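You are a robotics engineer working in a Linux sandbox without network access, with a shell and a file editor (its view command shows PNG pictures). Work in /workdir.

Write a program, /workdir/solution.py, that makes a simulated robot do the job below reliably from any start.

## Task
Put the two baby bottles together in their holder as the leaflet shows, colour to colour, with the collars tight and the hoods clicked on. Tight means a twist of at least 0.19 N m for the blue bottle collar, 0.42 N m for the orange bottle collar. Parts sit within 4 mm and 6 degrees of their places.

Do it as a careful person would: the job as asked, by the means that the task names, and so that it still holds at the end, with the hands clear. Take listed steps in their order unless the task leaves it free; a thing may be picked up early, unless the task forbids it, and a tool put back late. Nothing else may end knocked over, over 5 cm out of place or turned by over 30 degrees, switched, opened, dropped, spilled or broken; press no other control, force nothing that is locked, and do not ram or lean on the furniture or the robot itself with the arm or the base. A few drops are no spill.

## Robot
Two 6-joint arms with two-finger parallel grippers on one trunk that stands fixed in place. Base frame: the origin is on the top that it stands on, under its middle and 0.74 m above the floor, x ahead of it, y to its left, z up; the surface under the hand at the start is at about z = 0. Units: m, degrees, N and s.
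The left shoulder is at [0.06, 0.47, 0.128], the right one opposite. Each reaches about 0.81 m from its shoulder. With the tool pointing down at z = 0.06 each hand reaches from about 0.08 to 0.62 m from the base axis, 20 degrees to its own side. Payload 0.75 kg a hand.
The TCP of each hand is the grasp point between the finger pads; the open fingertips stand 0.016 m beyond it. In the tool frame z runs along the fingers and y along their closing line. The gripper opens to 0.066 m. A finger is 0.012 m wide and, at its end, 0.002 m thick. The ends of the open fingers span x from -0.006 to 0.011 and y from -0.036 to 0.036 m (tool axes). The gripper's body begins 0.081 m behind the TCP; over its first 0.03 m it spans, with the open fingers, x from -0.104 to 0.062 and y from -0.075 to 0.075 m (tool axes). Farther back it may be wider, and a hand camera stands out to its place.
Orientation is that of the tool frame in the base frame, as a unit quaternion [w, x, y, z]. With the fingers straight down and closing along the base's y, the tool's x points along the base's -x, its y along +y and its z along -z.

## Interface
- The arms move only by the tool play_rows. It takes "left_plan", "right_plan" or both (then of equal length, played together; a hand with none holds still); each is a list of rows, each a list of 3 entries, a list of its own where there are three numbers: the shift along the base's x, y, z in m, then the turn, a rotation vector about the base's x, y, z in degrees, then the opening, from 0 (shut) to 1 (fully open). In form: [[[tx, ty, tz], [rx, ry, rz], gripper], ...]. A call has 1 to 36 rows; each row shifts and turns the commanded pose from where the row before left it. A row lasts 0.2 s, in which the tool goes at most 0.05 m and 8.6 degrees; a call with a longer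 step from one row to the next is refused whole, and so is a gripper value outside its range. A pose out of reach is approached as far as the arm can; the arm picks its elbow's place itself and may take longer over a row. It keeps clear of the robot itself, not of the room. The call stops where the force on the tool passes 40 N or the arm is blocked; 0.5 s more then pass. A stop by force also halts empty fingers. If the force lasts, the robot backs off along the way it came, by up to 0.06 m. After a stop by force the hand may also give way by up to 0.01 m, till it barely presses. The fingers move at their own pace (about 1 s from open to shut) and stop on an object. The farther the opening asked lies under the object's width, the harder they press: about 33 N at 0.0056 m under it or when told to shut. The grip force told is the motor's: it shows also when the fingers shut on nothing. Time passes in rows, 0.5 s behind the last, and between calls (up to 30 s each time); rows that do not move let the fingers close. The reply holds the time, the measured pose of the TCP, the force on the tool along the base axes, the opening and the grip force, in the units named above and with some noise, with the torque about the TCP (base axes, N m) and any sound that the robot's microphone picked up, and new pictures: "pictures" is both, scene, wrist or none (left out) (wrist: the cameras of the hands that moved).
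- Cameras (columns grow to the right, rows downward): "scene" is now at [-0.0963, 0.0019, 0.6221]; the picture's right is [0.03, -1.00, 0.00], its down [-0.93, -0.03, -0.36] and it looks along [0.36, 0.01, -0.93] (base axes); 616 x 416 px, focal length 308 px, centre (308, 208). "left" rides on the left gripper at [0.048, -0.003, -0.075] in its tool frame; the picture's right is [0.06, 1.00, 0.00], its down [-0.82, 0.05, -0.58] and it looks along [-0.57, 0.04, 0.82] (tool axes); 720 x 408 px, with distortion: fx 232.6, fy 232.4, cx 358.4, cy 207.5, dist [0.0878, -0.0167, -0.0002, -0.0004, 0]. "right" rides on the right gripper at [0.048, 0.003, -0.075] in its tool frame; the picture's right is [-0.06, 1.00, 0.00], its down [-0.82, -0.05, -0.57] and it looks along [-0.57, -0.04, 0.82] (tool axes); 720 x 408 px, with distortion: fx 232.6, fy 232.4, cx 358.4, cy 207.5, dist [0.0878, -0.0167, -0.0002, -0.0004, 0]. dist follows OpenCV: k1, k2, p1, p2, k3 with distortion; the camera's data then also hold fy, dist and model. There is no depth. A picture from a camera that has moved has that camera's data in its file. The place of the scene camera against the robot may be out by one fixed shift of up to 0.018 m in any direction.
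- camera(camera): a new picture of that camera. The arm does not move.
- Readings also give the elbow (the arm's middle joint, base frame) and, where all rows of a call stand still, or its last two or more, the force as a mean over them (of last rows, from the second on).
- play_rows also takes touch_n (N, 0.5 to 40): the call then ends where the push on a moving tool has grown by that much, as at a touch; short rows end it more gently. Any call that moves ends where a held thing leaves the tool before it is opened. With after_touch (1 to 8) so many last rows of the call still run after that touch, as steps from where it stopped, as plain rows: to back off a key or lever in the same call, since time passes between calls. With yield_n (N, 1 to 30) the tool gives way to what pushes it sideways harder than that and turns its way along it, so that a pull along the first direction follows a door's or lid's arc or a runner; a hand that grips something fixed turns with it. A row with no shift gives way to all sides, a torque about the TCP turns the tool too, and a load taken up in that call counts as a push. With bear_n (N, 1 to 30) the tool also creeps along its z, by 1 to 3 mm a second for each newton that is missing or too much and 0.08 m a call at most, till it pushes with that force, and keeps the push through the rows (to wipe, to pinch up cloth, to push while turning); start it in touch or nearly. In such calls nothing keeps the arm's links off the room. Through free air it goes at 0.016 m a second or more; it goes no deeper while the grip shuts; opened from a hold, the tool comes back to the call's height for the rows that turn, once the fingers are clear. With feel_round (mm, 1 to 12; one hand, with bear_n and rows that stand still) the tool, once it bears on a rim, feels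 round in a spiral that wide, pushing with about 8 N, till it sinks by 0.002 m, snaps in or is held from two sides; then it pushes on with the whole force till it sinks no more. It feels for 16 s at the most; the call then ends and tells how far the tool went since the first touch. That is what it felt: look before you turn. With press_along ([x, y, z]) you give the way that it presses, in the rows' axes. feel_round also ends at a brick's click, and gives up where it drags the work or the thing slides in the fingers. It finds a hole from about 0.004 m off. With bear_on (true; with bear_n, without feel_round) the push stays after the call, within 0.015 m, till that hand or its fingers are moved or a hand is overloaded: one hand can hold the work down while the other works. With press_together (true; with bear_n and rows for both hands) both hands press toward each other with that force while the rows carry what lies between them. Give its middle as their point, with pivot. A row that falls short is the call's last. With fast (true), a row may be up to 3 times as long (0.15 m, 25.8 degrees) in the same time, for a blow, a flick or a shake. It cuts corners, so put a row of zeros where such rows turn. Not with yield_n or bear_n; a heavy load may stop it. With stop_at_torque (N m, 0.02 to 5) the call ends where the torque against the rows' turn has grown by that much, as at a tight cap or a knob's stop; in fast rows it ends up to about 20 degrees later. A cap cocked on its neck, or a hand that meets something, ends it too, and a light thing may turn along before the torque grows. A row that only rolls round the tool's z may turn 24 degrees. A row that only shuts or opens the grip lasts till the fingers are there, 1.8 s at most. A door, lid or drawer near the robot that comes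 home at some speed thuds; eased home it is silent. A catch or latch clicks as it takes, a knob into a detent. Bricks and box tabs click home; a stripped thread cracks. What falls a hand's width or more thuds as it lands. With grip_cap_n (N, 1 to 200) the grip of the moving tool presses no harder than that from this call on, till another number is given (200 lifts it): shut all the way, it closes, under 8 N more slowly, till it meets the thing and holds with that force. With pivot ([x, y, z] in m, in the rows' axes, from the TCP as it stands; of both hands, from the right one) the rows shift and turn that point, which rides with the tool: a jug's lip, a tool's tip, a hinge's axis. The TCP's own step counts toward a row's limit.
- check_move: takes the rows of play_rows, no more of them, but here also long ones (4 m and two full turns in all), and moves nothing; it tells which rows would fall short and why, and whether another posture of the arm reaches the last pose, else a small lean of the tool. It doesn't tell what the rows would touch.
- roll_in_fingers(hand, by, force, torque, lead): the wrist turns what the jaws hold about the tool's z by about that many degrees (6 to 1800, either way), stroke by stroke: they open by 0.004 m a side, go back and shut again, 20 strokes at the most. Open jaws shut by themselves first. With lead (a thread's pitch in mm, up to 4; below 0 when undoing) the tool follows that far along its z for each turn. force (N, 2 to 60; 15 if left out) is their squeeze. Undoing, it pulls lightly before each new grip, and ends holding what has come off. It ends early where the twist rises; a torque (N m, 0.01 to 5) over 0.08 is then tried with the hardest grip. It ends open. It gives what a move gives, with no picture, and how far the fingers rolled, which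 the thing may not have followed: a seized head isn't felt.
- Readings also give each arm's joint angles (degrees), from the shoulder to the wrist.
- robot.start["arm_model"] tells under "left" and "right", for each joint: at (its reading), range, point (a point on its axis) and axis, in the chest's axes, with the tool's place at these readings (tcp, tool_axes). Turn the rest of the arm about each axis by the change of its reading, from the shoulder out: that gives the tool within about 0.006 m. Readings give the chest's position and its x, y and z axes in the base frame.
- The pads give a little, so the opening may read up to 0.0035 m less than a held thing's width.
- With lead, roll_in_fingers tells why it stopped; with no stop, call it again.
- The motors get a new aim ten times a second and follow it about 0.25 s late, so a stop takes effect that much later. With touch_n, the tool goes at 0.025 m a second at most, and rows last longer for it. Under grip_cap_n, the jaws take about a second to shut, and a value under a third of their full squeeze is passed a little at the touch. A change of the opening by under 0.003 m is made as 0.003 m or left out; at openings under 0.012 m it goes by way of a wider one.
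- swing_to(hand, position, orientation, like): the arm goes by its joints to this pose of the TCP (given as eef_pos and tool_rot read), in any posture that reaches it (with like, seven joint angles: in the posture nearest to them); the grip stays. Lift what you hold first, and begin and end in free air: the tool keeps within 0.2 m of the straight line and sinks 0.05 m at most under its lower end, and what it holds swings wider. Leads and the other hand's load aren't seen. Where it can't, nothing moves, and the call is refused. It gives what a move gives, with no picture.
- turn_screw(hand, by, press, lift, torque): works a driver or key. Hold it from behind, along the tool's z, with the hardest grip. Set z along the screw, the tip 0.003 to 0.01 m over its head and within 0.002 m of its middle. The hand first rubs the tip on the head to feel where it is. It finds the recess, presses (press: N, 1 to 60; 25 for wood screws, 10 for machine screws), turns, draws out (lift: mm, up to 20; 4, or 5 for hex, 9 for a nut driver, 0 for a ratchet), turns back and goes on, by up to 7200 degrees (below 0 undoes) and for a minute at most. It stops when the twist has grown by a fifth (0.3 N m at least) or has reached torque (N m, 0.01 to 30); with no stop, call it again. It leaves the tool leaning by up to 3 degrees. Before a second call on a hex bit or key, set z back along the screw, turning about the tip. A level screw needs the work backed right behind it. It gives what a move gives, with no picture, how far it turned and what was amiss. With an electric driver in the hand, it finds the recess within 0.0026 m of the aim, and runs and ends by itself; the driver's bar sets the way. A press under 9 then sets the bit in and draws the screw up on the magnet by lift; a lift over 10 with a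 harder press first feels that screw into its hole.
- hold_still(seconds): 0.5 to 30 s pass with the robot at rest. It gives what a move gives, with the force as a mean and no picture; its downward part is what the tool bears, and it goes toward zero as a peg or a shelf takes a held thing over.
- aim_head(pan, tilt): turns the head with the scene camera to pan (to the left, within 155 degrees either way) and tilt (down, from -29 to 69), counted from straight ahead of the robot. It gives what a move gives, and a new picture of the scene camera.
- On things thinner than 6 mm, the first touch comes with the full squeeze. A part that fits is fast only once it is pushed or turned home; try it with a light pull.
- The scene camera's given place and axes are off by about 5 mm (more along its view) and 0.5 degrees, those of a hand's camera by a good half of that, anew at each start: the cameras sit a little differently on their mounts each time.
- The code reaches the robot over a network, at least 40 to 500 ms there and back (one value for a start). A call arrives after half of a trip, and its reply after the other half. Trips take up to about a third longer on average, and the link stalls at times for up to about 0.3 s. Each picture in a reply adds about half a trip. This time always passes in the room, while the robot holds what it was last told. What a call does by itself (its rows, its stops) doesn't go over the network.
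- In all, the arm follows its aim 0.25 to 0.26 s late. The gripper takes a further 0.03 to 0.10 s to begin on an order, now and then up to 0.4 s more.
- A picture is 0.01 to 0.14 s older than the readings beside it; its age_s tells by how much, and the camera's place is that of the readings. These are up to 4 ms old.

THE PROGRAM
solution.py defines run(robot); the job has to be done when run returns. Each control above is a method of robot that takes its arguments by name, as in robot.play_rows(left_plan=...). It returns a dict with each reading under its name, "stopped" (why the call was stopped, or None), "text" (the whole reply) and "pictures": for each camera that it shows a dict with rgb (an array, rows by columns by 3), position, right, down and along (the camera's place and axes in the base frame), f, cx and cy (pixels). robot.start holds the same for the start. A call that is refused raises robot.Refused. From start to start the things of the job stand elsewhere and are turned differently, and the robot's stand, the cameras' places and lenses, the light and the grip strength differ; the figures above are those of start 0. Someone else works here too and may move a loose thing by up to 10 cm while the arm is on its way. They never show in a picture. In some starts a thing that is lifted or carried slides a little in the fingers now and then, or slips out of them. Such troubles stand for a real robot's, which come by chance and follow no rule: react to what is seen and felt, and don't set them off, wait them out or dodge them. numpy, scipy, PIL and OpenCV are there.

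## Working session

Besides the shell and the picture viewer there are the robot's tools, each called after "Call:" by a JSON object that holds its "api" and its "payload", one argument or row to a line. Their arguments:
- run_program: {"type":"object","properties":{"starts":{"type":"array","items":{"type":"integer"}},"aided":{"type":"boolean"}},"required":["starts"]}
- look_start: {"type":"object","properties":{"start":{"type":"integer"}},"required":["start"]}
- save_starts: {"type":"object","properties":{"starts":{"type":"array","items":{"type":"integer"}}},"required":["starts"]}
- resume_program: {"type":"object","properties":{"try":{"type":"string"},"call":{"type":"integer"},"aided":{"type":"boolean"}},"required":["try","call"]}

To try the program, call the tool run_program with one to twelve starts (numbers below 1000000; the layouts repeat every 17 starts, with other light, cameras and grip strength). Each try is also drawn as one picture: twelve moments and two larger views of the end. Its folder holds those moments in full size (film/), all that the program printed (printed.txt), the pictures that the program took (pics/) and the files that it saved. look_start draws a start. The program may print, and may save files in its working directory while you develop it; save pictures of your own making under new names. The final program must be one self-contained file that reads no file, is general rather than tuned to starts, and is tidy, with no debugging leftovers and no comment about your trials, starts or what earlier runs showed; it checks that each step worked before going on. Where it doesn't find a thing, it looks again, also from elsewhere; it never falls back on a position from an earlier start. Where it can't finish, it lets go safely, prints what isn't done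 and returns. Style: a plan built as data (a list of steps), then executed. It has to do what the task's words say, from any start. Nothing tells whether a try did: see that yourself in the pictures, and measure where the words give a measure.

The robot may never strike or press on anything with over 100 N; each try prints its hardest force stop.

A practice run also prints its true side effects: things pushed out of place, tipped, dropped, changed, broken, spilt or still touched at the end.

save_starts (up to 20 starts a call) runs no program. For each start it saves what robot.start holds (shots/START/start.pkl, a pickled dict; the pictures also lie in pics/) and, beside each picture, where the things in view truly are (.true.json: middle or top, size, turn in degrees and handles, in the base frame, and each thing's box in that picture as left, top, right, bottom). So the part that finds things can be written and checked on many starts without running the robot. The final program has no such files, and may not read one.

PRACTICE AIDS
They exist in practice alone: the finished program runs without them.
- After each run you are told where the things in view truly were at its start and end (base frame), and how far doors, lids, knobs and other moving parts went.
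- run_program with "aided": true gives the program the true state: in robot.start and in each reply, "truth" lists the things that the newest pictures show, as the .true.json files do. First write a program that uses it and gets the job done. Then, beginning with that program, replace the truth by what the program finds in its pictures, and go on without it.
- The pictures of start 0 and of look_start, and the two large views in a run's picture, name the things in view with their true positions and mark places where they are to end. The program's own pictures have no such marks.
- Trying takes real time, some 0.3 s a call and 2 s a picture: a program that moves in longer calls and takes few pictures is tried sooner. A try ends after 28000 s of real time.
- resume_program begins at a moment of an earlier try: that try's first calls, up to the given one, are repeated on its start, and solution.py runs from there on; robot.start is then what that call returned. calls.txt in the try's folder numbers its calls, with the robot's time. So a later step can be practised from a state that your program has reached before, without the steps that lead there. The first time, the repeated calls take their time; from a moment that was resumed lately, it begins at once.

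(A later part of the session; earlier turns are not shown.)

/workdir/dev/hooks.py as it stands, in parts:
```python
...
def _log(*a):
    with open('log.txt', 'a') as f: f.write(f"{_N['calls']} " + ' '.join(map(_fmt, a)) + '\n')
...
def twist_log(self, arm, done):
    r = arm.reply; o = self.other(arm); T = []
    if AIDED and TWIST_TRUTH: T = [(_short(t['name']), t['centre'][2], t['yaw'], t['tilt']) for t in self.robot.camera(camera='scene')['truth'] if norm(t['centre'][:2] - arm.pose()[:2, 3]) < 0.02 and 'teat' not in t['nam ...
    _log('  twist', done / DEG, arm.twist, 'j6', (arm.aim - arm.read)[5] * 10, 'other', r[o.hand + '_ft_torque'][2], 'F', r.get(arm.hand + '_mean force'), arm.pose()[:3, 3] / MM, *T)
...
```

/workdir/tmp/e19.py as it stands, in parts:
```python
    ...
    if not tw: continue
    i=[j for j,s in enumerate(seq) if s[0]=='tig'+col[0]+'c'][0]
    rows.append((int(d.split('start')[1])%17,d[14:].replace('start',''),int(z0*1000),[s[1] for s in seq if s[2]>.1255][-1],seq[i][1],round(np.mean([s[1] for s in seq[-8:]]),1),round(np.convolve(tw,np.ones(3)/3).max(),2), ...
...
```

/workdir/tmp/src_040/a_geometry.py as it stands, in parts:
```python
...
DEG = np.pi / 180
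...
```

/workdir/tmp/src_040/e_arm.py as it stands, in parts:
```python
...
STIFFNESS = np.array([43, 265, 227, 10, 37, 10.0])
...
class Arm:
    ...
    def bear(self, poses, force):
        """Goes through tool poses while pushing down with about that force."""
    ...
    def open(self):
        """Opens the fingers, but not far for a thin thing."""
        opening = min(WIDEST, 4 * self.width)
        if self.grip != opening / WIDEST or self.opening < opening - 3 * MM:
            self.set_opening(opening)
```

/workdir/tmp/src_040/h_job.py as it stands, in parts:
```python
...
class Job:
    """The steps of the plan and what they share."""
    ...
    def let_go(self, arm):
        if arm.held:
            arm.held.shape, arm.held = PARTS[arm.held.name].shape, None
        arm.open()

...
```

```bash
cd /workdir && cat src/e_arm.py src/g_parts.py
```

```text
# ---------------------------------------------------------------- arms

LOWEST = np.radians([-172, -100, 15, -120, -102, -172])
HIGHEST = np.radians([172, 68, 170, 120, 123, 172])
STIFFNESS = np.array([43, 265, 227, 10, 37, 10.0])
SAG = np.radians([0, 0.15, 0.15, 0, 0, 0])
SLACK = np.radians([0.15, 0.12, 0.12, 0.25, 0.25, 0.25])
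UPPER_ARM, FOREARM, HAND = np.array([0.05955, 0, 0.3]), 0.3, 0.1997
WIDEST = 0.066


def pointing(yaw, pitch=0.0):
    """Tool axes with the fingers leaning from straight down toward a heading."""
    return turn(yaw * Z) @ turn(-pitch * Y) @ np.diag([-1.0, 1, -1])


def motion(start, end):
    """The shift and the turn vector from one pose to another."""
    return end[:3, 3] - start[:3, 3], turn_vector(end[:3, :3] @ start[:3, :3].T)


def steps_between(start, end, length, angle):
    shift, spin = motion(start, end)
    return max(norm(shift) / length, norm(spin) / angle)


def camera_pose(data):
    left, _, right = np.linalg.svd(np.array([data['right'], data['down'], data['along']], float).T)
    return frame(data['position'], left @ right)


def beads(start, end, radius, count):
    """Spheres (x, y, z, radius) along a line."""
    return np.c_[np.linspace(start, end, count), np.full(count, radius)]


def hand_spheres(opening):
    half = opening / 2 / MM
    finger = [(3, 1, 9, 7), (3, 5, -5, 11), (1, 11, -24, 17), (0, 18, -48, 23), (0, 22, -75, 25)]
    rest = [(0, -48, -97, 30), (0, 0, -97, 30), (0, 48, -97, 30), (51, 0, -86, 14), (-82, 0, -112, 32),
            (-48, 0, -122, 30), (0, 0, -140, 42), (0, 0, -175, 40)]
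    return np.array([(x, side * (half + y), z, r) for side in (1, -1) for x, y, z, r in finger] + rest) * MM


class Arm:
    """One arm with its hand and camera. Joint angles are true ones unless called read or aim."""

    def __init__(self, robot, belief, hand):
        self.robot, self.belief, self.hand = robot, belief, hand
        self.side = 1 if hand == 'left' else -1
        self.shoulder = np.array([0.06, 0.47 * self.side, 0.128])
        self.offset = belief.add(np.radians([1.2, 0.8, 0.8, 2.5, 2.5, 2.5]))
        self.flex = belief.add(np.radians([0, 0.1, 0.1, 0, 0.5, 0]))
        self.slack = belief.add(SLACK)
        self.camera, self.grasp = Body(belief, hand), Body(belief, 'grasp')
        self.fingers = [Body(belief, 'finger', finger_shape(side)) for side in (1, -1)]
        self.read, self.held, self.width, self.heard = None, None, WIDEST, ''
        self.grip, self.drift, self.blocked = 1.0, np.zeros((2, 6)), False
        self.bound_for, self.shunned = frame(), []
        self.note(robot.start)
        self.aim, self.aim_sure = self.read - SAG * self.weight(self.read), False
        mount = inv(self.forward(self.read)[0]) @ camera_pose(robot.start['pictures'][hand])
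        self.camera.attach(self, mount, spread(2.5, 2, 2.5, 0.25, 0.25, 0.25))

    def forward(self, joints):
        """The tool's pose, and a point on and the direction of each joint's axis."""
        sign = -self.side
        waist = turn(sign * joints[0] * Z)
        elbow = self.shoulder + waist @ turn(joints[1] * Y) @ UPPER_ARM
        forearm = waist @ turn((joints[1] + joints[2] - np.pi / 2) * Y) @ turn(sign * joints[3] * X)
        wrist = elbow + FOREARM * forearm[:, 0]
        tool = forearm @ turn((joints[4] + np.pi / 2) * Y) @ turn(sign * joints[5] * Z)
        points = np.array([self.shoulder, self.shoulder, elbow, wrist, wrist, wrist])
        axes = np.array([sign * Z, waist[:, 1], waist[:, 1], sign * forearm[:, 0], forearm[:, 1], sign * tool[:, 2]])
        return frame(wrist + HAND * tool[:, 2], tool), points, axes

    def inverse(self, pose, stretch=0.595, way=0):
        """Joint angles for a tool pose, with the wrist bent that way or else the easier way; None if out of reach."""
        sign, wrist = -self.side, apply(pose, -HAND * Z) - self.shoulder
        if not 0.1 < norm(wrist) < stretch:
            return None
        upper, crook = norm(UPPER_ARM), np.arctan2(UPPER_ARM[0], UPPER_ARM[2])
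        bend = np.arccos((wrist @ wrist - upper ** 2 - FOREARM ** 2) / (2 * upper * FOREARM))
        lean = np.arctan2(norm(wrist[:2]), wrist[2]) - np.arctan2(np.sin(bend), upper / FOREARM + np.cos(bend))
        rest = (turn(heading(wrist) * Z) @ turn((lean + bend - np.pi / 2) * Y)).T @ pose[:3, :3]
        way = way or (-1 if rest[2, 2] > 0 else 1)
        joints = np.array([sign * heading(wrist), lean - crook, bend + crook,
                           sign * np.arctan2(way * rest[1, 2], -way * rest[2, 2]),
                           way * np.arccos(np.clip(rest[0, 2], -1, 1)),
                           sign * np.arctan2(way * rest[0, 1], -way * rest[0, 0])])
        return joints if (joints > LOWEST).all() and (joints < HIGHEST).all() else None

    def reach(self, pose, any_posture=False):
        joints = self.inverse(pose, way=0 if any_posture else np.sign(self.read[4]))
        if joints is None:
            raise Trouble(f'the {self.hand} hand cannot reach there')
        return joints

    def weight(self, joints):
        """The torque of the arm's own weight on each joint."""
        tool, points, axes = self.forward(joints)
        shoulder, elbow, wrist = points[1:4]
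        masses = [(1, 0.8, 0.3 * shoulder + 0.7 * elbow), (2, 0.73, 0.37 * elbow + 0.63 * wrist),
                  (5, 0.72, apply(tool, [-0.017, 0, -0.1]))]
        return sum((np.arange(6) <= last) * np.cross(axes, centre - points)[:, 2] * -9.81 * mass
                   for last, mass, centre in masses)

    def errors(self, joints):
        mean = self.belief.mean
        return mean[self.offset] + mean[self.slack] + mean[self.flex] * self.weight(joints)

    def joints(self):
        mean = self.belief.mean
        return self.read + mean[self.offset] + mean[self.slack] + mean[self.flex] * self.load

    def pose(self):
        return self.forward(self.joints())[0]

    def twists(self):
        _, points, axes = self.forward(self.joints())
        twists = np.zeros((6, len(self.belief.mean)))
        twists[:, self.offset] = twists[:, self.slack] = np.c_[np.cross(points, axes), axes].T
        twists[:, self.flex] = twists[:, self.offset] * self.load
        return twists

    def spheres(self, joints):
        tool, points, _ = self.forward(joints)
        hand = hand_spheres(WIDEST)
        return np.r_[np.c_[apply(tool, hand[:, :3]), hand[:, 3]], beads(points[3], points[2], 0.042, 8),
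                     beads(points[2], (points[1] + points[2]) / 2, 0.045, 4)]

    def note(self, reply):
        """Takes over the readings; the tool's pose refines the rounded joint angles."""
        read = np.radians(np.delete(reply[self.hand + '_joint angles'], 2))
        tool, points, axes = self.forward(read)
        rotation = Rotation.from_quat(np.roll(reply[self.hand + '_tool_rot'], -1)).as_matrix()
        rates = np.r_[9 * np.cross(axes, tool[:3, 3] - points).T, axes.T, np.eye(6)]
        shift = reply[self.hand + '_eef_pos'] - tool[:3, 3]
        misses = np.r_[9 * shift, turn_vector(rotation @ tool[:3, :3].T), np.zeros(6)]
        read += np.linalg.lstsq(rates, misses, rcond=None)[0]
        if self.read is not None:
            keep = np.exp(-np.sqrt(abs(read - self.read) / (20 * DEG)))
            self.belief.fade(self.slack, keep, SLACK * np.sqrt(1 - keep ** 2))
        self.read, self.load = read, self.weight(read)
        self.opening = reply[self.hand + '_opening']
        self.twist, self.push = reply[self.hand + '_ft_torque'][2], reply[self.hand + '_force'][2]
        self.heard += ''.join(line for line in reply.get('text', '').splitlines() if line.startswith('heard'))
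        for finger, side in zip(self.fingers, (1, -1)):
            finger.attach(self, frame(side * self.opening / 2 * Y), spread(0.2, 0.1, 0.2, 0.1, 0.1, 0.1))

    def swing(self, aim):
        """Goes by the joints, which also tells the robot the aim outright."""
        pose = self.forward(aim)[0]
        reply = self.robot.swing_to(hand=self.hand, position=pose[:3, 3].tolist(),
                                    orientation=np.roll(Rotation.from_matrix(pose[:3, :3]).as_quat(), 1).tolist(),
                                    like=np.insert(np.degrees(aim), 2, 0).tolist())
        self.aim, self.aim_sure = aim, True
        self.check(reply)

    def check(self, reply):
        self.note(reply)
        short = any('out of reach' in key for key in reply)
        if reply['stopped'] or short:
            self.aim, self.aim_sure = self.read - short * SAG * self.load, False
            raise Trouble(reply['stopped'] or f'the {self.hand} hand fell short')

    def rows(self, aims):
        poses = [self.forward(aim)[0] for aim in [self.aim, *aims]]
        return {self.hand + '_plan': [[shift.tolist(), np.degrees(spin).round(7).tolist(), self.grip]
                                      for shift, spin in map(motion, poses, poses[1:])]}

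    def send(self, aims, rest=1, **options):
        """Plays rows through the aims, then rows at rest."""
        if not self.aim_sure:
            with suppress(self.robot.Refused):
                self.swing(self.aim)
        stops = [self.aim]
        for aim in aims:
            count = int(steps_between(self.forward(stops[-1])[0], self.forward(aim)[0], 0.045, 8.2 * DEG)) + 1
            stops.extend(np.linspace(stops[-1], aim, count + 1)[1:])
        stops += stops[-1:] * rest
        for first in range(1, len(stops), 36):
            batch = stops[first:first + 36]
            reply = self.robot.play_rows(**self.rows(batch), **options)
            self.aim = batch[-1]
            self.check(reply)

    def clears_body(self, pose):
        """Asks the robot whether a tool pose, with some room round it, is clear of its own body."""
        shifts = [(0, 0, 40), (0, 0, -3), (4, 0, -3), (0, 4, -3), (-4, 0, -3), (0, -4, -3)]
        targets = [self.inverse(shifted(pose, np.array(shift) * MM)) for shift in shifts]
        if any(joints is None for joints in targets):
            return False
        aims = [self.aim_for(joints - self.errors(joints), np.zeros(6)) for joints in targets]
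        way = list(np.linspace(self.aim, aims[0], 5)[1:-1])
        return 'body' not in self.robot.check_move(**self.rows(way + aims))['text']

    def aim_for(self, read, way):
        """The aim that brings soft, rubbing joints to these readings, each coming from one side."""
        load = self.weight(read)
        friction = np.radians([0.1, 0.15 + 0.085 * abs(load[1]), 0.25, 0.14, 0.2, 0.1])
        return read - SAG * load + way * friction - self.drift[0] * (1 + way) / 2 - self.drift[1] * (1 - way) / 2

    def follow(self, path, free=True):
        """Goes through close joint positions. In free air it eases off at the end and learns from the miss."""
        read, way, aims = self.read, np.zeros(6), []
        for joints in path:
            wanted = joints - self.errors(joints)
            moves = abs(wanted - read) > 0.04 * DEG
            read, way = np.where(moves, wanted, read), np.where(moves, np.sign(wanted - read), way)
            aims.append(self.aim_for(read, way))
        self.send(aims + aims[-1:] * 2 + [self.aim_for(read, 0.3 * way)] * free)
        self.blocked = self.push > 10 and (self.forward(self.read)[0] - self.forward(read)[0])[2, 3] > 2 * MM
        if free and not self.blocked:
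            self.drift += 0.3 * np.clip(self.read - read, -0.4 * DEG, 0.4 * DEG) * [way > 0, way < 0]

    def travel(self, corners):
        """Goes along straight lines in joint space; where there is room, it swings past a straight wrist."""
        path = []
        for start, end in zip(corners, corners[1:]):
            poses = [self.forward(joints)[0] for joints in np.linspace(start, end, 7)]
            count = int(6 * max(steps_between(a, b, 22 * MM, 5 * DEG) for a, b in zip(poses, poses[1:]))) + 3
            path += [start + share * (end - start) for share in (1 - np.cos(np.linspace(0, np.pi, count))) / 2]
        for straight, stretch in itertools.groupby(path, lambda joints: abs(joints[4]) < 12 * DEG):
            stretch = list(stretch)
            path = path[len(stretch):]
            if straight and path:
                with suppress(self.robot.Refused):
                    self.swing(self.aim_for(path[0] - self.errors(path[0]), np.zeros(6)))
                    continue
            self.follow(stretch)

    def glide(self, goal, step=8 * MM, free=True):
        """Moves the tool in a straight line."""
        start = self.pose()
        shift, spin = motion(start, goal)
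        count = int(steps_between(start, goal, step, 4 * DEG)) + 1
        self.follow([self.reach(frame(start[:3, 3] + share * shift, turn(share * spin) @ start[:3, :3]))
                     for share in np.arange(1, count + 1) / count], free)

    def settle(self, goal, within, point=(0, 0, 0)):
        """Brings a point of the tool to its place; the wrist makes up the last small miss."""
        for attempt in range(7):
            joints = self.joints()
            tool, points, axes = self.forward(joints)
            miss = apply(goal, point) - apply(tool, point)
            askew = norm(motion(tool, goal)[1]) > 1.2 * DEG
            if askew or abs(miss[2]) > max(within, 1.2 * MM) or norm(miss[:2]) > within + 2 * MM:
                self.glide(goal)
            elif norm(miss[:2]) > within:
                rates = np.cross(axes, apply(tool, point) - points)[3:5].T
                joints[3:5] += np.linalg.lstsq(rates * [[1], [1], [0.3]], miss * [1, 1, 0.3], rcond=None)[0]
                self.follow([joints])
            else:
                return
            if attempt and self.blocked:
                return

    def bear(self, poses, force):
        """Goes through tool poses while pushing down with about that force."""
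        aims = []
        for pose, push in zip(poses, np.broadcast_to(force, len(poses))):
            joints = self.reach(pose)
            _, points, axes = self.forward(joints)
            give = np.cross(axes, pose[:3, 3] - points)[:, 2] * -push / STIFFNESS
            aims.append(self.aim_for(joints - self.errors(joints), np.zeros(6)) + give)
        self.send(aims, rest=2)

    def relax(self):
        """Slowly stops pushing. Gives how far the hand has risen with that."""
        height = self.pose()[2, 3]
        self.send(np.linspace(self.aim, self.aim_for(self.read, np.zeros(6)), 7)[1:], rest=2)
        return self.pose()[2, 3] - height

    def set_opening(self, opening, force=200):
        self.grip = opening / WIDEST
        self.send([], rest=3, grip_cap_n=force)

    def open(self):
        """Opens the fingers, but not far for a thin thing."""
        opening = min(WIDEST, 4 * self.width)
        if self.grip != opening / WIDEST or self.opening < opening - 3 * MM:
            self.set_opening(opening)


# ---------------------------------------------------------------- parts and grips

PAD = np.array([3, 0, 8]) * MM
FINGERTIP = np.array([3.5, 0, 16]) * MM
IN_VIEW = np.array([-65, 0, 85]) * MM
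YAWS = np.radians(np.arange(-180, 180, 15))
PITCHES = np.radians([0, 10, 20, 30, -10, -20])
THREAD = 4 * MM / (2 * np.pi)


def grip_pose(place, yaw, pitch, point=PAD):
    """The tool's pose with one of its points at a place."""
    return frame(place, pointing(yaw, pitch)) @ frame(-point)


@dataclass
class Part:
    """How a part is held and where it goes."""
    shape: Shape
    on: str             # the thing that it sits on
    seat: np.ndarray    # its final place on that
    rest: float         # how high over its seat it lies when only laid on
    entry: float        # how high over its seat it begins to go on
    clear: float        # how high over its seat it is free to move sideways
    grip: float         # the height on it where the fingers take it from above
    waist: float        # the height on it where they take it from the side
    width: float        # the opening of the fingers on it
    tipping: float      # a tilt from which it falls back upright
    squeeze: float
    twist: float        # the twist that makes it tight, in N m

    def grips(self, fallen):
        """Tool poses in the part's frame, in sets that are alike by the part's symmetry."""
        ring = self.shape is RING_SHAPE
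        for pitch in np.radians([*range(40, 170, 8), *range(-40, -170, -8)]) if fallen else PITCHES:
            height = self.waist + (self.grip - self.waist) * np.cos(pitch) + PAD[0] * abs(np.sin(pitch))
            if not (ring and fallen):
                yield [grip_pose(height * Z, yaw, pitch) for yaw in ((0, np.pi) if ring else YAWS)]
            elif abs(pitch) > 60 * DEG:
                yield [grip_pose(HANDLE_GRIP * [side, 1, 1], yaw * DEG, pitch) for side in (1, -1) for yaw in (90, -90)]

    def cockings(self):
        """Poses, counted from where it lies when laid on, in which it may have caught on a rim."""
        return [shifted(pivoted(-0.01 * Z, angle * DEG * turn(yaw * Z) @ X), lift * (self.entry - self.rest) * Z)
                for angle, lift in ((12, 0), (24, 0), (24, 0.5)) for yaw in YAWS[::3]]


def make_part(shape, on, seat, sizes, tipping, squeeze=200, twist=0.0):
    return Part(shape, on, np.array(seat) * MM, *np.array(sizes) * MM, tipping * DEG, squeeze, twist)


def bottle_parts(name, colour, socket, twist):
    bottle = f'{name} bottle'
    return {
        bottle: make_part(bottle_shape(colour), 'holder', (socket, 0, 6), (0, 24, 24, 84, 70, 53), 0),
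        f'{name} teat': make_part(TEAT_SHAPE, bottle, (0, 0, 110), (0, 5, 5, 18, 15, 26), 20, squeeze=6),
        f'{name} collar': make_part(collar_shape(colour), bottle, (0, 0, 104), (8, 15.5, 47.5, 11.5, 5, 49), 56,
                                    twist=twist),
        f'{name} hood': make_part(hood_shape(colour), bottle, (0, 0, 115), (1.3, 7, 37, 14, 14, 47), 28, squeeze=12),
    }


PARTS = {**bottle_parts('blue', BLUE, 60, 0.19), **bottle_parts('orange', ORANGE, -60, 0.42),
         'handle ring': make_part(RING_SHAPE, 'orange bottle', (0, 0, 98), (0, 17, 61, 3, 3, 51), 0)}
CAUGHT_UNDER = {'blue teat': 'blue collar', 'orange teat': 'orange collar', 'handle ring': 'orange collar'}
HANDLE_GRIP, HANDLE_WIDTH = np.array([53.5, 0, -22]) * MM, 6 * MM


@dataclass
class Goal:
    """Where a part is to be put: on a target, or else on the table, there perhaps tipped."""
    target: Body
    place: np.ndarray
    tip: float = 0.0
    entry: float = 0.0
    clear: float = 0.02

    def base(self):
        return self.target.pose() if self.target else frame()

    def layings(self, shape, closing):
        """The poses that the part may have there, given the fingers' closing line in the part's frame."""
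        if self.target:
            along_holder = np.array([0, np.pi]) - heading(self.target.local()[:, 0])
            return [frame(self.place, turn(yaw * Z)) for yaw in (along_holder if shape is RING_SHAPE else YAWS)]
        tipped = [resting(shape, (0, 0), turn(tip * closing)) for tip in {self.tip, -self.tip}]
        return [frame([*self.place, 0], turn(yaw * Z)) @ pose for yaw in YAWS for pose in tipped]


def way_back(pose):
    """The shift that takes a hand away from a grip."""
    return 0.06 * unit(Z - pose[:3, 2])


def strain(arm, gap, pose, back, farthest=0.583):
    """How awkward a tool pose is together with one some way back; infinite where either is impossible."""
    lean, askew = np.pi - tilt(pose), abs(pose[2, 1])
    if lean > 82 * DEG or askew > (0.2 if pose[2, 3] < 0.09 else 0.55):
        return np.inf
    total = 1.5 * lean ** 2 + 30 * askew ** 2
    total += 2 * sum(steps_between(pose, other, 0.08, 25 * DEG) < 1 for other in arm.shunned)
    for tool in (pose, shifted(pose, back)):
        joints = arm.inverse(tool, farthest)
        room = -1 if joints is None or abs(joints[4]) < 16 * DEG or abs(joints[5]) > 163 * DEG else gap(joints)
        if room < 0:
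            return np.inf
        stretch = norm(apply(tool, -HAND * Z) - arm.shoulder)
        total += ramp(stretch, 0.55, 0.583) + 4 * ramp(room, 0.02, 0) ** 2 + joints[3] ** 2 + 0.05 * joints[5] ** 2
    return total


def cheapest_first(offers):
    """Sorts tuples that begin with a strain, and leaves out the impossible ones."""
    return sorted((offer for offer in offers if offer[0] < np.inf), key=lambda offer: offer[0])
```

```bash
cd /workdir && export OMP_NUM_THREADS=1 && sed -i 's/^    i=\[j for j,s in enumerate(seq)/    if not tw: continue\n    i=[j for j,s in enumerate(seq)/' tmp/e19.py && python3 tmp/e19.py orange 027 029 031 032 034 044 2>&1 | cut -c1-260; cat dev/hooks.py
```

```text
0 029_17 126 0 -3 1.0 0.76 9 | 032_119 126 0 -2 3.0 0.73 13 | 034_136 126 0 -37 -3.0 0.64 11 | 034_34 126 0 -39 -5.0 0.62 10 | 044_340 126 0 -6 0.0 0.72 11
1 029_18 126 0 -5 -1.8 0.71 3 | 031_103 126 0 -4 0.0 0.71 8 | 032_120 126 0 -1 2.0 0.77 6 | 034_137 126 0 -3 1.2 0.79 11 | 044_375 126 0 -3 2.0 0.75 9
2 029_19 126 0 -6 -3.0 0.7 3 | 032_121 126 0 -6 8.0 0.77 9 | 034_121 126 0 -2 0.0 0.78 4 | 044_308 126 0 -2 -1.0 0.77 4 | 044_325 126 0 -3 -0.8 0.78 4
3 029_20 126 0 -4 -2.8 0.71 3 | 032_122 126 0 -6 -1.8 0.77 5 | 034_122 126 0 -1 1.8 0.74 5
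4 029_21 126 0 -7 -2.5 0.68 7 | 031_4 126 0 -3 -1.0 0.68 4 | 044_378 126 0 -7 7.0 0.69 14
5 029_22 126 0 -5 -1.0 0.66 8
6 027_6 126 0 -39 -4.0 0.62 10 | 029_23 126 0 -2 -0.8 0.76 3
7 029_24 126 0 -52 -1.0 0.68 13 | 044_313 126 0 -5 -1.0 0.75 4
8 027_8 126 0 -4 -1.0 0.68 3 | 029_25 126 0 -6 -3.0 0.71 6 | 044_348 126 0 -2 3.0 0.74 11
9 029_26 126 0 -6 -3.0 0.67 3 | 031_9 126 0 -4 -1.0 0.73 7 | 032_128 126 0 -36 -2.5 0.75 13 | 044_366 126 0 -52 11.0 0.71 25
10 027_10 126 0 -4 -3.0 0.68 3 | 032_112 126 0 -3 -1.2 0.77 3 | 044_367 126 0 -12 -2.8 0.74 6
11 027_11 126 0 -25 -3.0 0.68 8 | 031_11 126 0 -5 -2.0 0.7 3 | 032_113 126 0 -2 0.1 0.77 6 | 034_130 126 0 -61 -9.0 0.76 16
12 029_12 126 0 -3 -2.0 0.71 3 | 032_114 126 0 -34 -3.0 0.76 12 | 034_131 126 0 -5 -2.5 0.74 4 | 044_369 126 0 -5 -2.5 0.75 4
13 027_13 126 0 -6 -1.5 0.73 4 | 032_115 126 0 -4 -0.2 0.77 5 | 034_132 126 0 -2 6.0 0.75 6 | 044_302 126 0 -2 -1.0 0.76 3
14 027_14 126 0 -2 -1.0 0.76 3 | 032_116 126 0 -6 -1.0 0.75 8 | 034_133 126 0 -5 -3.0 0.75 4 | 044_371 126 0 -5 7.0 0.75 11
15 027_15 126 0 -4 -1.2 0.72 7 | 032_117 126 0 -29 -8.2 0.8 8 | 034_134 126 0 -1 1.0 0.74 5
16 029_33 126 0 -3 0.2 0.67 8 | 032_118 126 0 -57 -3.0 0.76 15 | 034_135 126 0 -5 -0.8 0.77 5


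# ======== DEV hooks
import pickle, os, time, sys, glob, traceback
np.set_printoptions(precision=2, suppress=True, linewidth=220)
_LOG = []; _N = {'calls': 0, 'pics': 0}; _LINES = []
def _fmt(a):
    if isinstance(a, np.ndarray): return str(np.round(a, 3 if abs(a).max(initial=0) < 0.7 else 1).tolist())
    return f'{a:.4g}' if isinstance(a, float) else str(a)
def _log(*a):
    with open('log.txt', 'a') as f: f.write(f"{_N['calls']} " + ' '.join(map(_fmt, a)) + '\n')
Room.log = lambda self, *a: _log(*a)
_print = print
def print(*a):
    _log('PRINT', *a); _print(_N['calls'], *[str(x)[:160] for x in a])
_HALF = {'teat': .0205, 'holder': .015, 'ring': -.0191, 'mug': .048, 'bottle': .0575, 'collar': .0085, 'hood': .022}
def _true(truth, b):
    k = b.name.split()[-1]; c = apply(b.pose(), _HALF[k] * Z)
    T = [t for t in truth if t['name'].split()[-1] == k and (k not in ('bottle', 'collar', 'hood') or t['name'].split()[0] == b.name.split()[0])]
    if not T: return None
    t = min(T, key=lambda t: norm(t['centre'] - c)); return t, (c - t['centre']) / MM
def _short(n): return ''.join(w[0] for w in n.split()[:-1]) + n.split()[-1][:4]
def _bodies(room):
    B = {'head': room.head, 'leaflet': room.leaflet, **room.things}
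    for a in room.arms: B.update({a.hand + 'cam': a.camera, a.hand + 'grasp': a.grasp, a.hand + 'f0': a.fingers[0], a.hand + 'f1': a.fingers[1]})
    return B
def _state(room):
    B = _bodies(room); names = {id(b): n for n, b in B.items()}; names.update({id(a): 'ARM' + a.hand for a in room.arms}); names[id(None)] = None
    return dict(mean=room.belief.mean.copy(), cov=room.belief.cov.copy(),
                bodies={n: (names[id(b.parent)], b.base.copy(), b.known, b.at, 1) for n, b in B.items()}, doubtful=[n for n, b in B.items() if b.doubtful],
                arms={a.hand: dict({k: v for k, v in vars(a).items() if isinstance(v, (np.ndarray, float, bool, int))}, held=names[id(a.held)]) for a in room.arms})
def _restore(room, S):
    B = _bodies(room); B.update({'ARM' + a.hand: a for a in room.arms}); B[None] = None
    room.belief.mean, room.belief.cov = S['mean'].copy(), S['cov'].copy()
    for n, (p, base, known, at, sq) in S['bodies'].items():
        b = B[n]; b.parent, b.base, b.known, b.at = B[p], base, known, at
        b.doubtful = n in S.get('doubtful', [])
    for a in room.arms: vars(a).update(pickle.loads(pickle.dumps(S['arms'][a.hand]))); a.held = B[a.held]
_snap = Room.snap
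def snap(self, arm=None):
    S = _state(self); p = _snap(self, arm); _N['pics'] += 1; d = self.reply['pictures'][p.camera.name]; p.rgb = d['rgb']
    if not OFFLINE:
        os.makedirs('st', exist_ok=True)
        pickle.dump(dict(state=S, cam=p.camera.name, data=dict(d, rgb=cv2.imencode('.png', d['rgb'])[1]), truth=self.reply.get('truth')), open(f"st/{_N['calls']}.pkl", 'wb'))
    return p
Room.snap = snap
def report(self, pic, fits):
    o = []; cam = pic.camera.place(); truth = self.reply.get('truth') or []
    for b in sorted(fits, key=lambda b: norm(b.place() - cam)):
        s = f'{_short(b.name)} {fits[b]:.2f}'; t = b.name != 'finger' and _true(truth, b); near = norm(b.place() - cam) < 0.22
        if t and (near or norm(t[1]) > 12) and b.name != 'mug': s += f' {np.round(t[1], 1).tolist()} t{tilt(b.pose()) / DEG:.1f}/{t[0]["tilt"]}'
        if t and near and b.name == 'handle ring': s += f' yaw{wrap(heading(b.pose()[:, 0]) - t[0]["yaw"] * DEG, np.pi) / DEG:.1f}'
        if near or fits[b] < 0.7 or '[' in s: o.append(s)
    _log('look', pic.camera.name, f'n={len(fits)}', '; '.join(o), 'UNKNOWN' * any(not t.known for t in self.things.values() if t.name != 'mug'), *[_short(n) for n, t in self.things.items() if not t.known and n != 'mug'])
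    self.last = pic, fits
Room.report = report
def guess_log(self, pic, b, guess, score):
    t = _true(self.reply.get('truth') or [], b)
    _log('    guess', b.name, round(guess[1][0] / MM, 1), f'{score:.2f}', f't{tilt(b.pose()) / DEG:.1f}', *([f'/{t[0]["tilt"]}', np.round(t[1], 1).tolist()] if t else []))
Room.guess_log = guess_log
_note = Arm.note
def note(self, reply):
    self.reply = reply; _note(self, reply)
    _LOG.append((_N['calls'], self.hand, getattr(self, 'aim', None), self.read, self.pose(), {k: v for k, v in reply.items() if k not in ('pictures', 'text', 'arm_model')}))
    extra = [x for x in reply.get('text', '').split('\n') if x and not x.startswith(('left_', 'right_', 'time_s', 'chest', 'head', 'left joints', 'right joints', 'pictures', 'stops so'))]
    if extra and _N['calls']: _log('   !!', str(extra)[:400])
Arm.note = note
_settle = Arm.settle
def settle(self, goal, within, point=(0, 0, 0)):
    n = _N['calls']; _settle(self, goal, within, point); _log('  settle', _N['calls'] - n, 'calls', goal[:3, 3], 'miss', np.round((apply(self.pose(), point) - apply(goal, point)) / MM, 1).tolist())
Arm.settle = settle
def twist_log(self, arm, done):
    r = arm.reply; o = self.other(arm); T = []
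    if AIDED and TWIST_TRUTH: T = [(_short(t['name']), t['centre'][2], t['yaw'], t['tilt']) for t in self.robot.camera(camera='scene')['truth'] if norm(t['centre'][:2] - arm.pose()[:2, 3]) < 0.02 and 'teat' not in t['name']]
    _log('  twist', done / DEG, arm.twist, 'j6', (arm.aim - arm.read)[5] * 10, 'other', r[o.hand + '_ft_torque'][2], 'F', r.get(arm.hand + '_mean force'), arm.pose()[:3, 3] / MM, *T)
Room.twist_log = twist_log
DROPS = {}
def _drop(job, arm, when):
    key = int(round(job.robot.start['left_eef_pos'][0] * 1e4)); D = DROPS.get(key, DROPS.get(0, {})); n = arm.held.name
    if D.get(n, (0,))[0] == when:
        _, z, ang = D.pop(n); P = arm.pose()
        if when == 'take': arm.glide(shifted(P, z * Z) @ frame(rotation=turn(-ang * DEG * Y)))
        arm.set_opening(WIDEST); arm.set_opening(0); raise Trouble('dev drop')
_take, _check_hold = Job.take, Job.check_hold
def take(self, arm, thing, grip): _take(self, arm, thing, grip); _drop(self, arm, 'take')
def check_hold(self, arm, target=None): _drop(self, arm, 'over' if target else 'aside'); _check_hold(self, arm, target)
Job.take, Job.check_hold = take, check_hold
COCK = {}
_lower = Job.lower
def lower(self, arm, goal, laying, nudge):
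    D = COCK.get(int(round(self.robot.start['left_eef_pos'][0] * 1e4)), {})
    if goal.target and arm.held.name in D:
        n = np.array(D.pop(arm.held.name)) * MM
        arm.settle(self.tool_for(arm, goal, laying, goal.entry + 1.5 * MM, n), MM, PAD); _log('DEV cock'); return True
    return _lower(self, arm, goal, laying, nudge)
Job.lower = lower
RELAY = {}
_screw = Job.screw
def screw(self, name):
    D = RELAY.get(int(round(self.robot.start['left_eef_pos'][0] * 1e4)), [])
    if name in D: D.remove(name); self.lay_again(self.things[name])
    _screw(self, name)
Job.screw = screw
class _Counted:
    def __init__(s, rb): s._rb = rb
    def __getattr__(s, k):
        v = getattr(s._rb, k)
        if k in ('start', 'Refused'): return v
        def call(*a, **kw):
            _N['calls'] += 1; return v(*a, **kw)
        return call
OFFLINE = False; AIDED = False; TWIST_TRUTH = False; RESUME = None; STOP = None
def dev_start(job):
    global AIDED
    AIDED = 'truth' in job.robot.start
    if RESUME:
        S = pickle.load(open(f'/workdir/runs/{RESUME[0]}/st/step{RESUME[1]}.pkl', 'rb')); _restore(job.room, S['state']); job.done = {s for s in PLAN if tuple(s) in S['done']}; _N['calls'] = RESUME[1]
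class _Stop(Exception): pass
def dev_step(job, step):
    os.makedirs('st', exist_ok=True); pickle.dump(dict(state=_state(job.room), done={tuple(s) for s in job.done}), open(f"st/step{_N['calls']}.pkl", 'wb'))
    _log('STEP', *step, 'pics', _N['pics'], 't', max(a.reply['time_s'] for a in job.arms), 'cpu', time.process_time())
    if step[1:] == STOP: raise _Stop
_run = run
def run(robot):
    if 'pictures' not in robot.start or 'left' not in robot.start['pictures'] or 'right' not in robot.start['pictures']:
        robot.start['pictures'] = {h: robot.camera(camera=h)['pictures'][h] for h in ('left', 'right')}
    t0 = time.time()
    try: _run(_Counted(robot))
    except _Stop: pass
    finally:
        pickle.dump(_LOG, open('log.pkl', 'wb')); print('pics', _N['pics'], 'real', round(time.time() - t0), 'cpu', round(time.process_time()))
```

```bash
cd /workdir && export OMP_NUM_THREADS=1 && python3 tmp/e19.py blue 032 034 044 2>&1 | cut -c1-200; ls runs/044_start302 | head -20; grep -n "twist" runs/044_start302/log.txt | cut -c1-150; grep -n "twist" runs/044_start371/log.txt | cut -c1-150; cat dev/build.py
```

```text
0 032_119 127 0 -9 0.0 0.59 7 | 034_136 127 0 -11 0.0 0.61 8 | 034_34 127 0 -13 0.0 0.6 9 | 044_340 127 0 -10 0.0 0.53 7
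1 032_120 127 0 -8 0.0 0.55 6 | 034_137 127 0 -8 0.0 0.52 6 | 044_375 127 0 -11 0.0 0.54 9
2 032_121 127 0 -11 1.0 0.56 9 | 034_121 127 0 -8 1.0 0.52 7 | 044_308 127 0 -10 0.0 0.51 9 | 044_325 127 0 -9 1.0 0.56 9
3 032_122 127 0 -11 0.0 0.53 8 | 034_122 127 0 -5 0.0 0.53 6
4 044_378 127 0 -8 -1.0 0.63 6
5 
6 
7 044_313 127 0 -2 0.0 0.51 3
8 044_348 127 0 -9 0.0 0.57 9
9 032_128 127 0 -9 -5.0 0.34 37 | 044_366 127 0 -4 0.0 0.36 38
10 032_112 127 0 -10 -1.0 0.53 7 | 044_367 127 0 -9 0.0 0.55 8
11 032_113 127 0 0 0.0 0.74 3 | 034_130 127 0 -9 -0.2 0.55 8
12 032_114 127 0 -9 0.0 0.56 8 | 034_131 127 0 -10 0.0 0.55 8 | 044_369 127 0 -11 0.0 0.51 8
13 032_115 127 0 -8 0.0 0.62 6 | 034_132 127 0 0 0.0 0.75 3 | 044_302 127 0 -9 0.0 0.55 6
14 032_116 127 0 -11 1.0 0.53 8 | 034_133 127 0 -12 0.0 0.53 9 | 044_371 127 0 -12 0.0 0.55 8
15 032_117 127 0 -12 0.0 0.51 9 | 034_134 127 0 -10 -1.0 0.55 8
16 032_118 127 0 -12 0.0 0.51 8 | 034_135 127 0 -11 0.0 0.53 8
calls.txt
film
film.png
log.pkl
log.txt
pics
printed.txt
solution.py
st
332:352   twist 3.61 0.36 j6 0.1658 other -0.27 F [5.33, 17.45, 11.73] [198.7, 181.8, 130.8]
333:353   twist 5.73 0.38 j6 0.1747 other -0.31 F [5.3, 17.79, 11.82] [198.5, 181.7, 130.7]
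334:354   twist 7.735 0.3 j6 0.2035 other -0.4 F [-1.39, -5.08, 4.86] [198.1, 181.6, 130.7]
335:355   twist 10.2 0.41 j6 0.182 other -0.22 F [4.36, 15.95, 11.65] [197.8, 181.6, 130.6]
336:356   twist 12.03 0.52 j6 0.3709 other -0.44 F [0.85, 1.94, 7.22] [196.9, 181.8, 130.8]
337:357   twist 12.33 0.71 j6 0.3526 other -0.49 F [4.49, 14.88, 11.31] [196.6, 182.1, 130.8]
359:395   twist 4.927 0.66 j6 -0.7119 other -0.49 F [-0.25, -3.99, 6.18] [177.6, 70.1, 130.6]
360:396   twist 6.646 0.79 j6 -0.8646 other -0.64 F [0.04, -5.39, 7.8] [178.1, 70.3, 130.8]
361:397   twist 6.946 0.83 j6 -0.8506 other -0.66 F [0.44, -6.35, 7.54] [178.0, 70.3, 130.7]
336:364   twist 3.61 0.34 j6 0.2448 other -0.11 F [3.17, 12.39, 12.27] [182.4, 55.3, 131.5]
337:365   twist 5.844 0.39 j6 0.328 other -0.19 F [3.02, 13.25, 11.29] [182.4, 55.2, 131.6]
338:366   twist 7.792 0.39 j6 0.3021 other -0.26 F [3.39, 12.48, 11.52] [182.2, 55.1, 131.7]
339:367   twist 9.74 0.4 j6 0.3043 other -0.24 F [3.05, 12.73, 11.7] [182.1, 54.9, 131.8]
340:368   twist 11.63 0.38 j6 0.3329 other -0.24 F [2.18, 8.41, 10.69] [182.2, 54.9, 131.8]
341:369   twist 13.64 0.42 j6 0.4195 other -0.32 F [2.14, 9.08, 10.41] [182.2, 54.9, 131.8]
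342:370   twist 15.41 0.58 j6 0.5369 other -0.38 F [2.05, 7.0, 10.86] [181.6, 54.8, 132.0]
343:371   twist 15.71 0.66 j6 0.5207 other -0.42 F [1.41, 4.59, 9.76] [181.3, 54.8, 132.0]
365:410   twist 4.927 0.48 j6 -0.492 other -0.35 F [1.72, -14.81, 11.48] [164.0, -63.0, 130.3]
366:411   twist 7.678 0.6 j6 -0.6269 other -0.41 F [2.14, -17.31, 12.41] [164.1, -63.0, 130.4]
367:412   twist 9.74 0.65 j6 -0.6717 other -0.44 F [1.7, -17.82, 12.22] [164.3, -62.9, 130.4]
368:413   twist 11.52 0.7 j6 -0.7059 other -0.47 F [0.46, -9.43, 9.69] [164.6, -62.5, 130.8]
369:414   twist 13.01 0.64 j6 -0.6819 other -0.6 F [-0.78, 1.43, 5.54] [164.7, -62.1, 130.9]
370:415   twist 14.84 0.65 j6 -0.6733 other -0.65 F [0.26, -5.94, 8.43] [164.9, -62.1, 130.9]
371:416   twist 16.62 0.63 j6 -0.67 other -0.61 F [-1.75, 5.45, 3.85] [165.0, -62.1, 130.8]
372:417   twist 18.51 0.66 j6 -0.7324 other -0.54 F [-1.63, 3.1, 3.89] [164.7, -62.4, 130.8]
373:418   twist 20.23 0.73 j6 -0.7807 other -0.61 F [-0.29, -6.41, 9.19] [165.1, -62.3, 130.7]
374:419   twist 21.54 0.79 j6 -0.8771 other -0.67 F [-3.25, 11.02, 1.4] [165.0, -62.2, 130.7]
375:420   twist 21.84 0.73 j6 -0.7975 other -0.63 F [-0.03, -5.88, 8.62] [164.9, -62.3, 130.7]
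import glob,sys
s=''.join(open(f).read() for f in sorted(glob.glob('/workdir/src/*.py')))
if sys.argv[1:2]==['final']: s=''.join(l for l in s.splitlines(True) if '# DEV' not in l)
else: s+=open('/workdir/dev/hooks.py').read()+''.join(a+'\n' for a in sys.argv[1:])
compile(s,'solution.py','exec'); open('/workdir/solution.py','w').write(s); print(len(s.splitlines()),'lines')
```

```bash
cd /workdir && export OMP_NUM_THREADS=1 && python3 - <<'E'
s=open('dev/hooks.py').read()
s=s.replace("class _Counted:", '''PROBE = False
_twist, _grasp_collar = Job.twist, Job.grasp_collar
def grasp_collar(self, *a, **k):
    self.last_grasp = a; return _grasp_collar(self, *a, **k)
def twist(self, arm, tool, angle, needed, press):
    felt = _twist(self, arm, tool, angle, needed, press)
    if PROBE and needed > 0.3 and felt > needed + 0.15:
        for rep in range(2):
            _log('PROBE', rep); self.room.twist_log(arm, 0)
            tool = self.grasp_collar(*self.last_grasp); done = 0.0
            arm.bear([tool(0)] * 3, [press / 3, press / 1.5, press])
            for i in range(16):
                done += (1.5 if arm.twist < 1.05 else 0) * DEG
                if done > angle: break
                arm.bear([tool(done)], press); self.room.twist_log(arm, done)
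            arm.bear([tool(done - arm.twist / STIFFNESS[5] * share) for share in (0.4, 0.8, 0.8)], [press, press / 2, 0])
            self.let_go(arm)
        _log('PROBE end'); self.room.twist_log(arm, 0)
    return felt
Job.twist, Job.grasp_collar = twist, grasp_collar
class _Counted:''')
open('dev/hooks.py','w').write(s)
E
python3 dev/build.py "STOP=('fit','blue hood')" "TWIST_TRUTH=True" "PROBE=True"
```

```text
2175 lines
```

Call:
{"api": "run_program", "payload": {
  "starts": [302,371,130,117,308,112],
  "aided": true
}}

```text
start 302: the program ran to its end; ended at 1096 s after 555 calls; force stops 0; side effects: none; picture: runs/045_start302/film.png
truly, at the start (base frame, m): bottle holder middle [0.188, 0.126, 0.015], turned -101.0 degrees; blue baby bottle middle [0.282, 0.323, 0.058], turned 164.0 degrees; bottle teat middle [0.251, 0.477, 0.021], turned -114.0 degrees; orange baby bottle middle [0.267, -0.058, 0.058], turned -155.0 degrees; bottle teat middle [0.306, 0.134, 0.021], turned 98.0 degrees; orange handle ring middle [0.342, -0.216, 0.025], turned 3.0 degrees; blue bottle collar middle [0.164, -0.179, 0.009], turned 27.0 degrees; blue bottle hood middle [0.172, 0.328, 0.022], turned 149.0 degrees; orange bottle collar middle [0.043, 0.133, 0.009], turned 94.0 degrees; orange bottle hood middle [0.156, -0.308, 0.022], turned -149.0 degrees; leaflet middle [0.47, 0.151, 0.133], turned -85.0 degrees; mug middle [0.53, 0.62, 0.048], turned -50.0 degrees
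truly, at the end (base frame, m): bottle holder middle [0.189, 0.126, 0.015], turned -101.0 degrees; blue baby bottle middle [0.201, 0.185, 0.064], turned 53.0 degrees; bottle teat middle [0.202, 0.185, 0.137], turned 102.0 degrees; orange baby bottle middle [0.177, 0.068, 0.064], turned -131.0 degrees; bottle teat middle [0.177, 0.068, 0.137], turned 78.0 degrees; orange handle ring middle [0.177, 0.068, 0.085], turned 79.0 degrees; blue bottle collar middle [0.201, 0.185, 0.119], turned -40.0 degrees; blue bottle hood middle [0.172, 0.328, 0.022], turned 149.0 degrees; orange bottle collar middle [0.177, 0.068, 0.118], turned -144.0 degrees; orange bottle hood middle [0.156, -0.308, 0.022], turned -149.0 degrees; leaflet middle [0.47, 0.151, 0.133], turned -85.0 degrees; mug middle [0.53, 0.62, 0.048], turned -50.0 degrees
248 Trying to fit the orange collar: the orange collar has moved
555 pics 114 real 1496 cpu 83

start 371: the program ran to its end; ended at 1082 s after 555 calls; force stops 0; side effects: none; picture: runs/045_start371/film.png
truly, at the start (base frame, m): bottle holder middle [0.172, -0.001, 0.015], turned -99.0 degrees; blue baby bottle middle [0.239, 0.184, 0.058], turned -174.0 degrees; bottle teat middle [0.316, 0.221, 0.021], turned 4.0 degrees; orange baby bottle middle [0.291, -0.165, 0.058], turned 78.0 degrees; bottle teat middle [0.092, -0.331, 0.021], turned -75.0 degrees; orange handle ring middle [0.321, -0.286, 0.025], turned 41.0 degrees; blue bottle collar middle [0.004, -0.229, 0.009], turned 26.0 degrees; blue bottle hood middle [0.226, 0.314, 0.022], turned -100.0 degrees; orange bottle collar middle [0.015, 0.19, 0.009], turned -159.0 degrees; orange bottle hood middle [0.213, -0.302, 0.022], turned -180.0 degrees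; leaflet middle [0.487, 0.016, 0.133], turned -84.0 degrees
truly, at the end (base frame, m): bottle holder middle [0.173, -0.001, 0.015], turned -99.0 degrees; blue baby bottle middle [0.183, 0.057, 0.064], turned 106.0 degrees; bottle teat middle [0.182, 0.057, 0.137], turned -87.0 degrees; orange baby bottle middle [0.165, -0.062, 0.064], turned 101.0 degrees; bottle teat middle [0.165, -0.062, 0.137], turned -82.0 degrees; orange handle ring middle [0.165, -0.062, 0.085], turned 81.0 degrees; blue bottle collar middle [0.183, 0.057, 0.119], turned -65.0 degrees; blue bottle hood middle [0.226, 0.314, 0.022], turned -100.0 degrees; orange bottle collar middle [0.165, -0.062, 0.118], turned -150.0 degrees; orange bottle hood middle [0.213, -0.302, 0.022], turned -180.0 degrees; mug middle [0.53, 0.52, 0.048], turned -50.0 degrees
555 pics 112 real 1474 cpu 85

start 130: the program ran to its end; ended at 1248 s after 550 calls; force stops 0; side effects: none; picture: runs/045_start130/film.png
truly, at the start (base frame, m): bottle holder middle [0.178, 0.141, 0.015], turned -77.0 degrees; blue baby bottle middle [0.019, 0.143, 0.058], turned -141.0 degrees; bottle teat middle [-0.003, 0.281, 0.021], turned 168.0 degrees; orange baby bottle middle [0.311, 0.117, 0.058], turned 106.0 degrees; bottle teat middle [0.097, -0.04, 0.021], turned -61.0 degrees; orange handle ring middle [0.024, -0.151, 0.025], turned -113.0 degrees; blue bottle collar middle [0.233, -0.345, 0.009], turned -120.0 degrees; blue bottle hood middle [0.298, 0.251, 0.022], turned -3.0 degrees; orange bottle collar middle [0.174, 0.33, 0.009], turned 176.0 degrees; orange bottle hood middle [0.277, -0.227, 0.022], turned 119.0 degrees; leaflet middle [0.469, 0.185, 0.133], turned -94.0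 degrees; mug middle [0.53, 0.62, 0.048], turned -50.0 degrees
truly, at the end (base frame, m): bottle holder middle [0.178, 0.139, 0.015], turned -78.0 degrees; blue baby bottle middle [0.166, 0.199, 0.064], turned 176.0 degrees; bottle teat middle [0.166, 0.199, 0.137], turned 143.0 degrees; orange baby bottle middle [0.191, 0.079, 0.064], turned 89.0 degrees; bottle teat middle [0.191, 0.079, 0.137], turned -99.0 degrees; orange handle ring middle [0.191, 0.079, 0.085], turned -79.0 degrees; blue bottle collar middle [0.166, 0.199, 0.119], turned -105.0 degrees; blue bottle hood middle [0.298, 0.251, 0.022], turned -3.0 degrees; orange bottle collar middle [0.191, 0.079, 0.118], turned 125.0 degrees; orange bottle hood middle [0.277, -0.227, 0.022], turned 119.0 degrees; leaflet middle [0.469, 0.185, 0.133], turned -94.0 degrees; mug middle [0.53, 0.62, 0.048], turned -50.0 degrees
124 Trying to fit the blue teat: the blue teat has moved
550 pics 113 real 1624 cpu 78

start 117: the program ran to its end; ended at 1198 s after 543 calls; force stops 0; side effects: none; picture: runs/045_start117/film.png
truly, at the start (base frame, m): bottle holder middle [0.203, -0.032, 0.015], turned -91.0 degrees; blue baby bottle middle [0.249, 0.151, 0.058], turned -33.0 degrees; bottle teat middle [0.039, 0.138, 0.021], turned -31.0 degrees; orange baby bottle middle [0.321, -0.234, 0.058], turned 3.0 degrees; bottle teat middle [0.225, -0.233, 0.021], turned 25.0 degrees; orange handle ring middle [0.344, -0.375, 0.025], turned 114.0 degrees; blue bottle collar middle [0.083, -0.089, 0.009], turned 25.0 degrees; blue bottle hood middle [0.239, 0.261, 0.022], turned -51.0 degrees; orange bottle collar middle [0.142, 0.258, 0.009], turned -120.0 degrees; orange bottle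 hood middle [0.179, -0.321, 0.022], turned -100.0 degrees; leaflet middle [0.475, 0.079, 0.133], turned -101.0 degrees
truly, at the end (base frame, m): bottle holder middle [0.203, -0.032, 0.015], turned -91.0 degrees; blue baby bottle middle [0.203, 0.027, 0.064], turned -110.0 degrees; bottle teat middle [0.204, 0.027, 0.137], turned -77.0 degrees; orange baby bottle middle [0.202, -0.094, 0.064], turned 29.0 degrees; bottle teat middle [0.202, -0.093, 0.137], turned 23.0 degrees; orange handle ring middle [0.202, -0.093, 0.085], turned -92.0 degrees; blue bottle collar middle [0.203, 0.027, 0.119], turned -36.0 degrees; blue bottle hood middle [0.301, 0.311, 0.022], turned -56.0 degrees; orange bottle collar middle [0.202, -0.094, 0.118], turned -135.0 degrees; orange bottle hood middle [0.179, -0.321, 0.022], turned -100.0 degrees; mug middle [0.53, 0.52, 0.048], turned -50.0 degrees; leaflet middle [0.475, 0.079, 0.133], turned -101.0 degrees
543 pics 112 real 1620 cpu 88

start 308: the program ran to its end; ended at 1120 s after 542 calls; force stops 0; side effects: none; picture: runs/045_start308/film.png
truly, at the start (base frame, m): bottle holder middle [0.158, 0.047, 0.015], turned 99.0 degrees; blue baby bottle middle [0.024, 0.12, 0.058], turned 76.0 degrees; bottle teat middle [0.276, 0.097, 0.021], turned -133.0 degrees; orange baby bottle middle [0.041, -0.168, 0.058], turned 0.0 degrees; bottle teat middle [0.238, -0.211, 0.021], turned -121.0 degrees; orange handle ring middle [0.43, -0.283, 0.025], turned 179.0 degrees; blue bottle collar middle [-0.007, -0.322, 0.009], turned -41.0 degrees; blue bottle hood middle [0.212, 0.222, 0.022], turned -106.0 degrees; orange bottle collar middle [0.272, 0.332, 0.009], turned 72.0 degrees; orange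 bottle hood middle [0.123, -0.337, 0.022], turned -132.0 degrees; leaflet middle [0.461, 0.058, 0.133], turned -93.0 degrees; mug middle [0.53, 0.52, 0.048], turned -50.0 degrees
truly, at the end (base frame, m): bottle holder middle [0.158, 0.047, 0.015], turned 99.0 degrees; blue baby bottle middle [0.149, 0.106, 0.064], turned -2.0 degrees; bottle teat middle [0.149, 0.106, 0.137], turned 138.0 degrees; orange baby bottle middle [0.168, -0.013, 0.064], turned -10.0 degrees; bottle teat middle [0.167, -0.013, 0.137], turned -112.0 degrees; orange handle ring middle [0.167, -0.014, 0.085], turned -83.0 degrees; blue bottle collar middle [0.149, 0.106, 0.119], turned 87.0 degrees; blue bottle hood middle [0.212, 0.222, 0.022], turned -106.0 degrees; orange bottle collar middle [0.168, -0.013, 0.118], turned 9.0 degrees; orange bottle hood middle [0.123, -0.337, 0.022], turned -132.0 degrees; mug middle [0.53, 0.52, 0.048], turned -50.0 degrees; leaflet middle [0.461, 0.058, 0.133], turned -93.0 degrees
542 pics 105 real 1499 cpu 78

start 112: the program ran to its end; ended at 1075 s after 555 calls; force stops 0; side effects: none; picture: runs/045_start112/film.png
truly, at the start (base frame, m): bottle holder middle [0.207, 0.062, 0.015], turned -61.0 degrees; blue baby bottle middle [0.219, 0.228, 0.058], turned 94.0 degrees; bottle teat middle [0.191, 0.414, 0.021], turned -1.0 degrees; orange baby bottle middle [0.145, -0.191, 0.058], turned 81.0 degrees; bottle teat middle [0.061, -0.134, 0.021], turned 95.0 degrees; orange handle ring middle [0.29, -0.245, 0.025], turned 51.0 degrees; blue bottle collar middle [0.116, -0.345, 0.009], turned 56.0 degrees; blue bottle hood middle [0.06, 0.276, 0.022], turned -122.0 degrees; orange bottle collar middle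 [0.047, 0.093, 0.009], turned 56.0 degrees; orange bottle hood middle [-0.045, -0.226, 0.022], turned 168.0 degrees; leaflet middle [0.441, 0.045, 0.133], turned -90.0 degrees
truly, at the end (base frame, m): bottle holder middle [0.207, 0.061, 0.015], turned -61.0 degrees; blue baby bottle middle [0.178, 0.113, 0.064], turned 6.0 degrees; bottle teat middle [0.178, 0.113, 0.137], turned -108.0 degrees; orange baby bottle middle [0.237, 0.01, 0.064], turned 78.0 degrees; bottle teat middle [0.237, 0.009, 0.137], turned 65.0 degrees; orange handle ring middle [0.237, 0.01, 0.085], turned 119.0 degrees; blue bottle collar middle [0.178, 0.113, 0.119], turned 158.0 degrees; blue bottle hood middle [0.06, 0.276, 0.022], turned -122.0 degrees; orange bottle collar middle [0.237, 0.01, 0.118], turned 60.0 degrees; orange bottle hood middle [-0.045, -0.226, 0.022], turned 168.0 degrees; mug middle [0.48, 0.57, 0.048], turned -50.0 degrees; leaflet middle [0.441, 0.045, 0.133], turned -90.0 degrees
555 pics 111 real 1441 cpu 80
```

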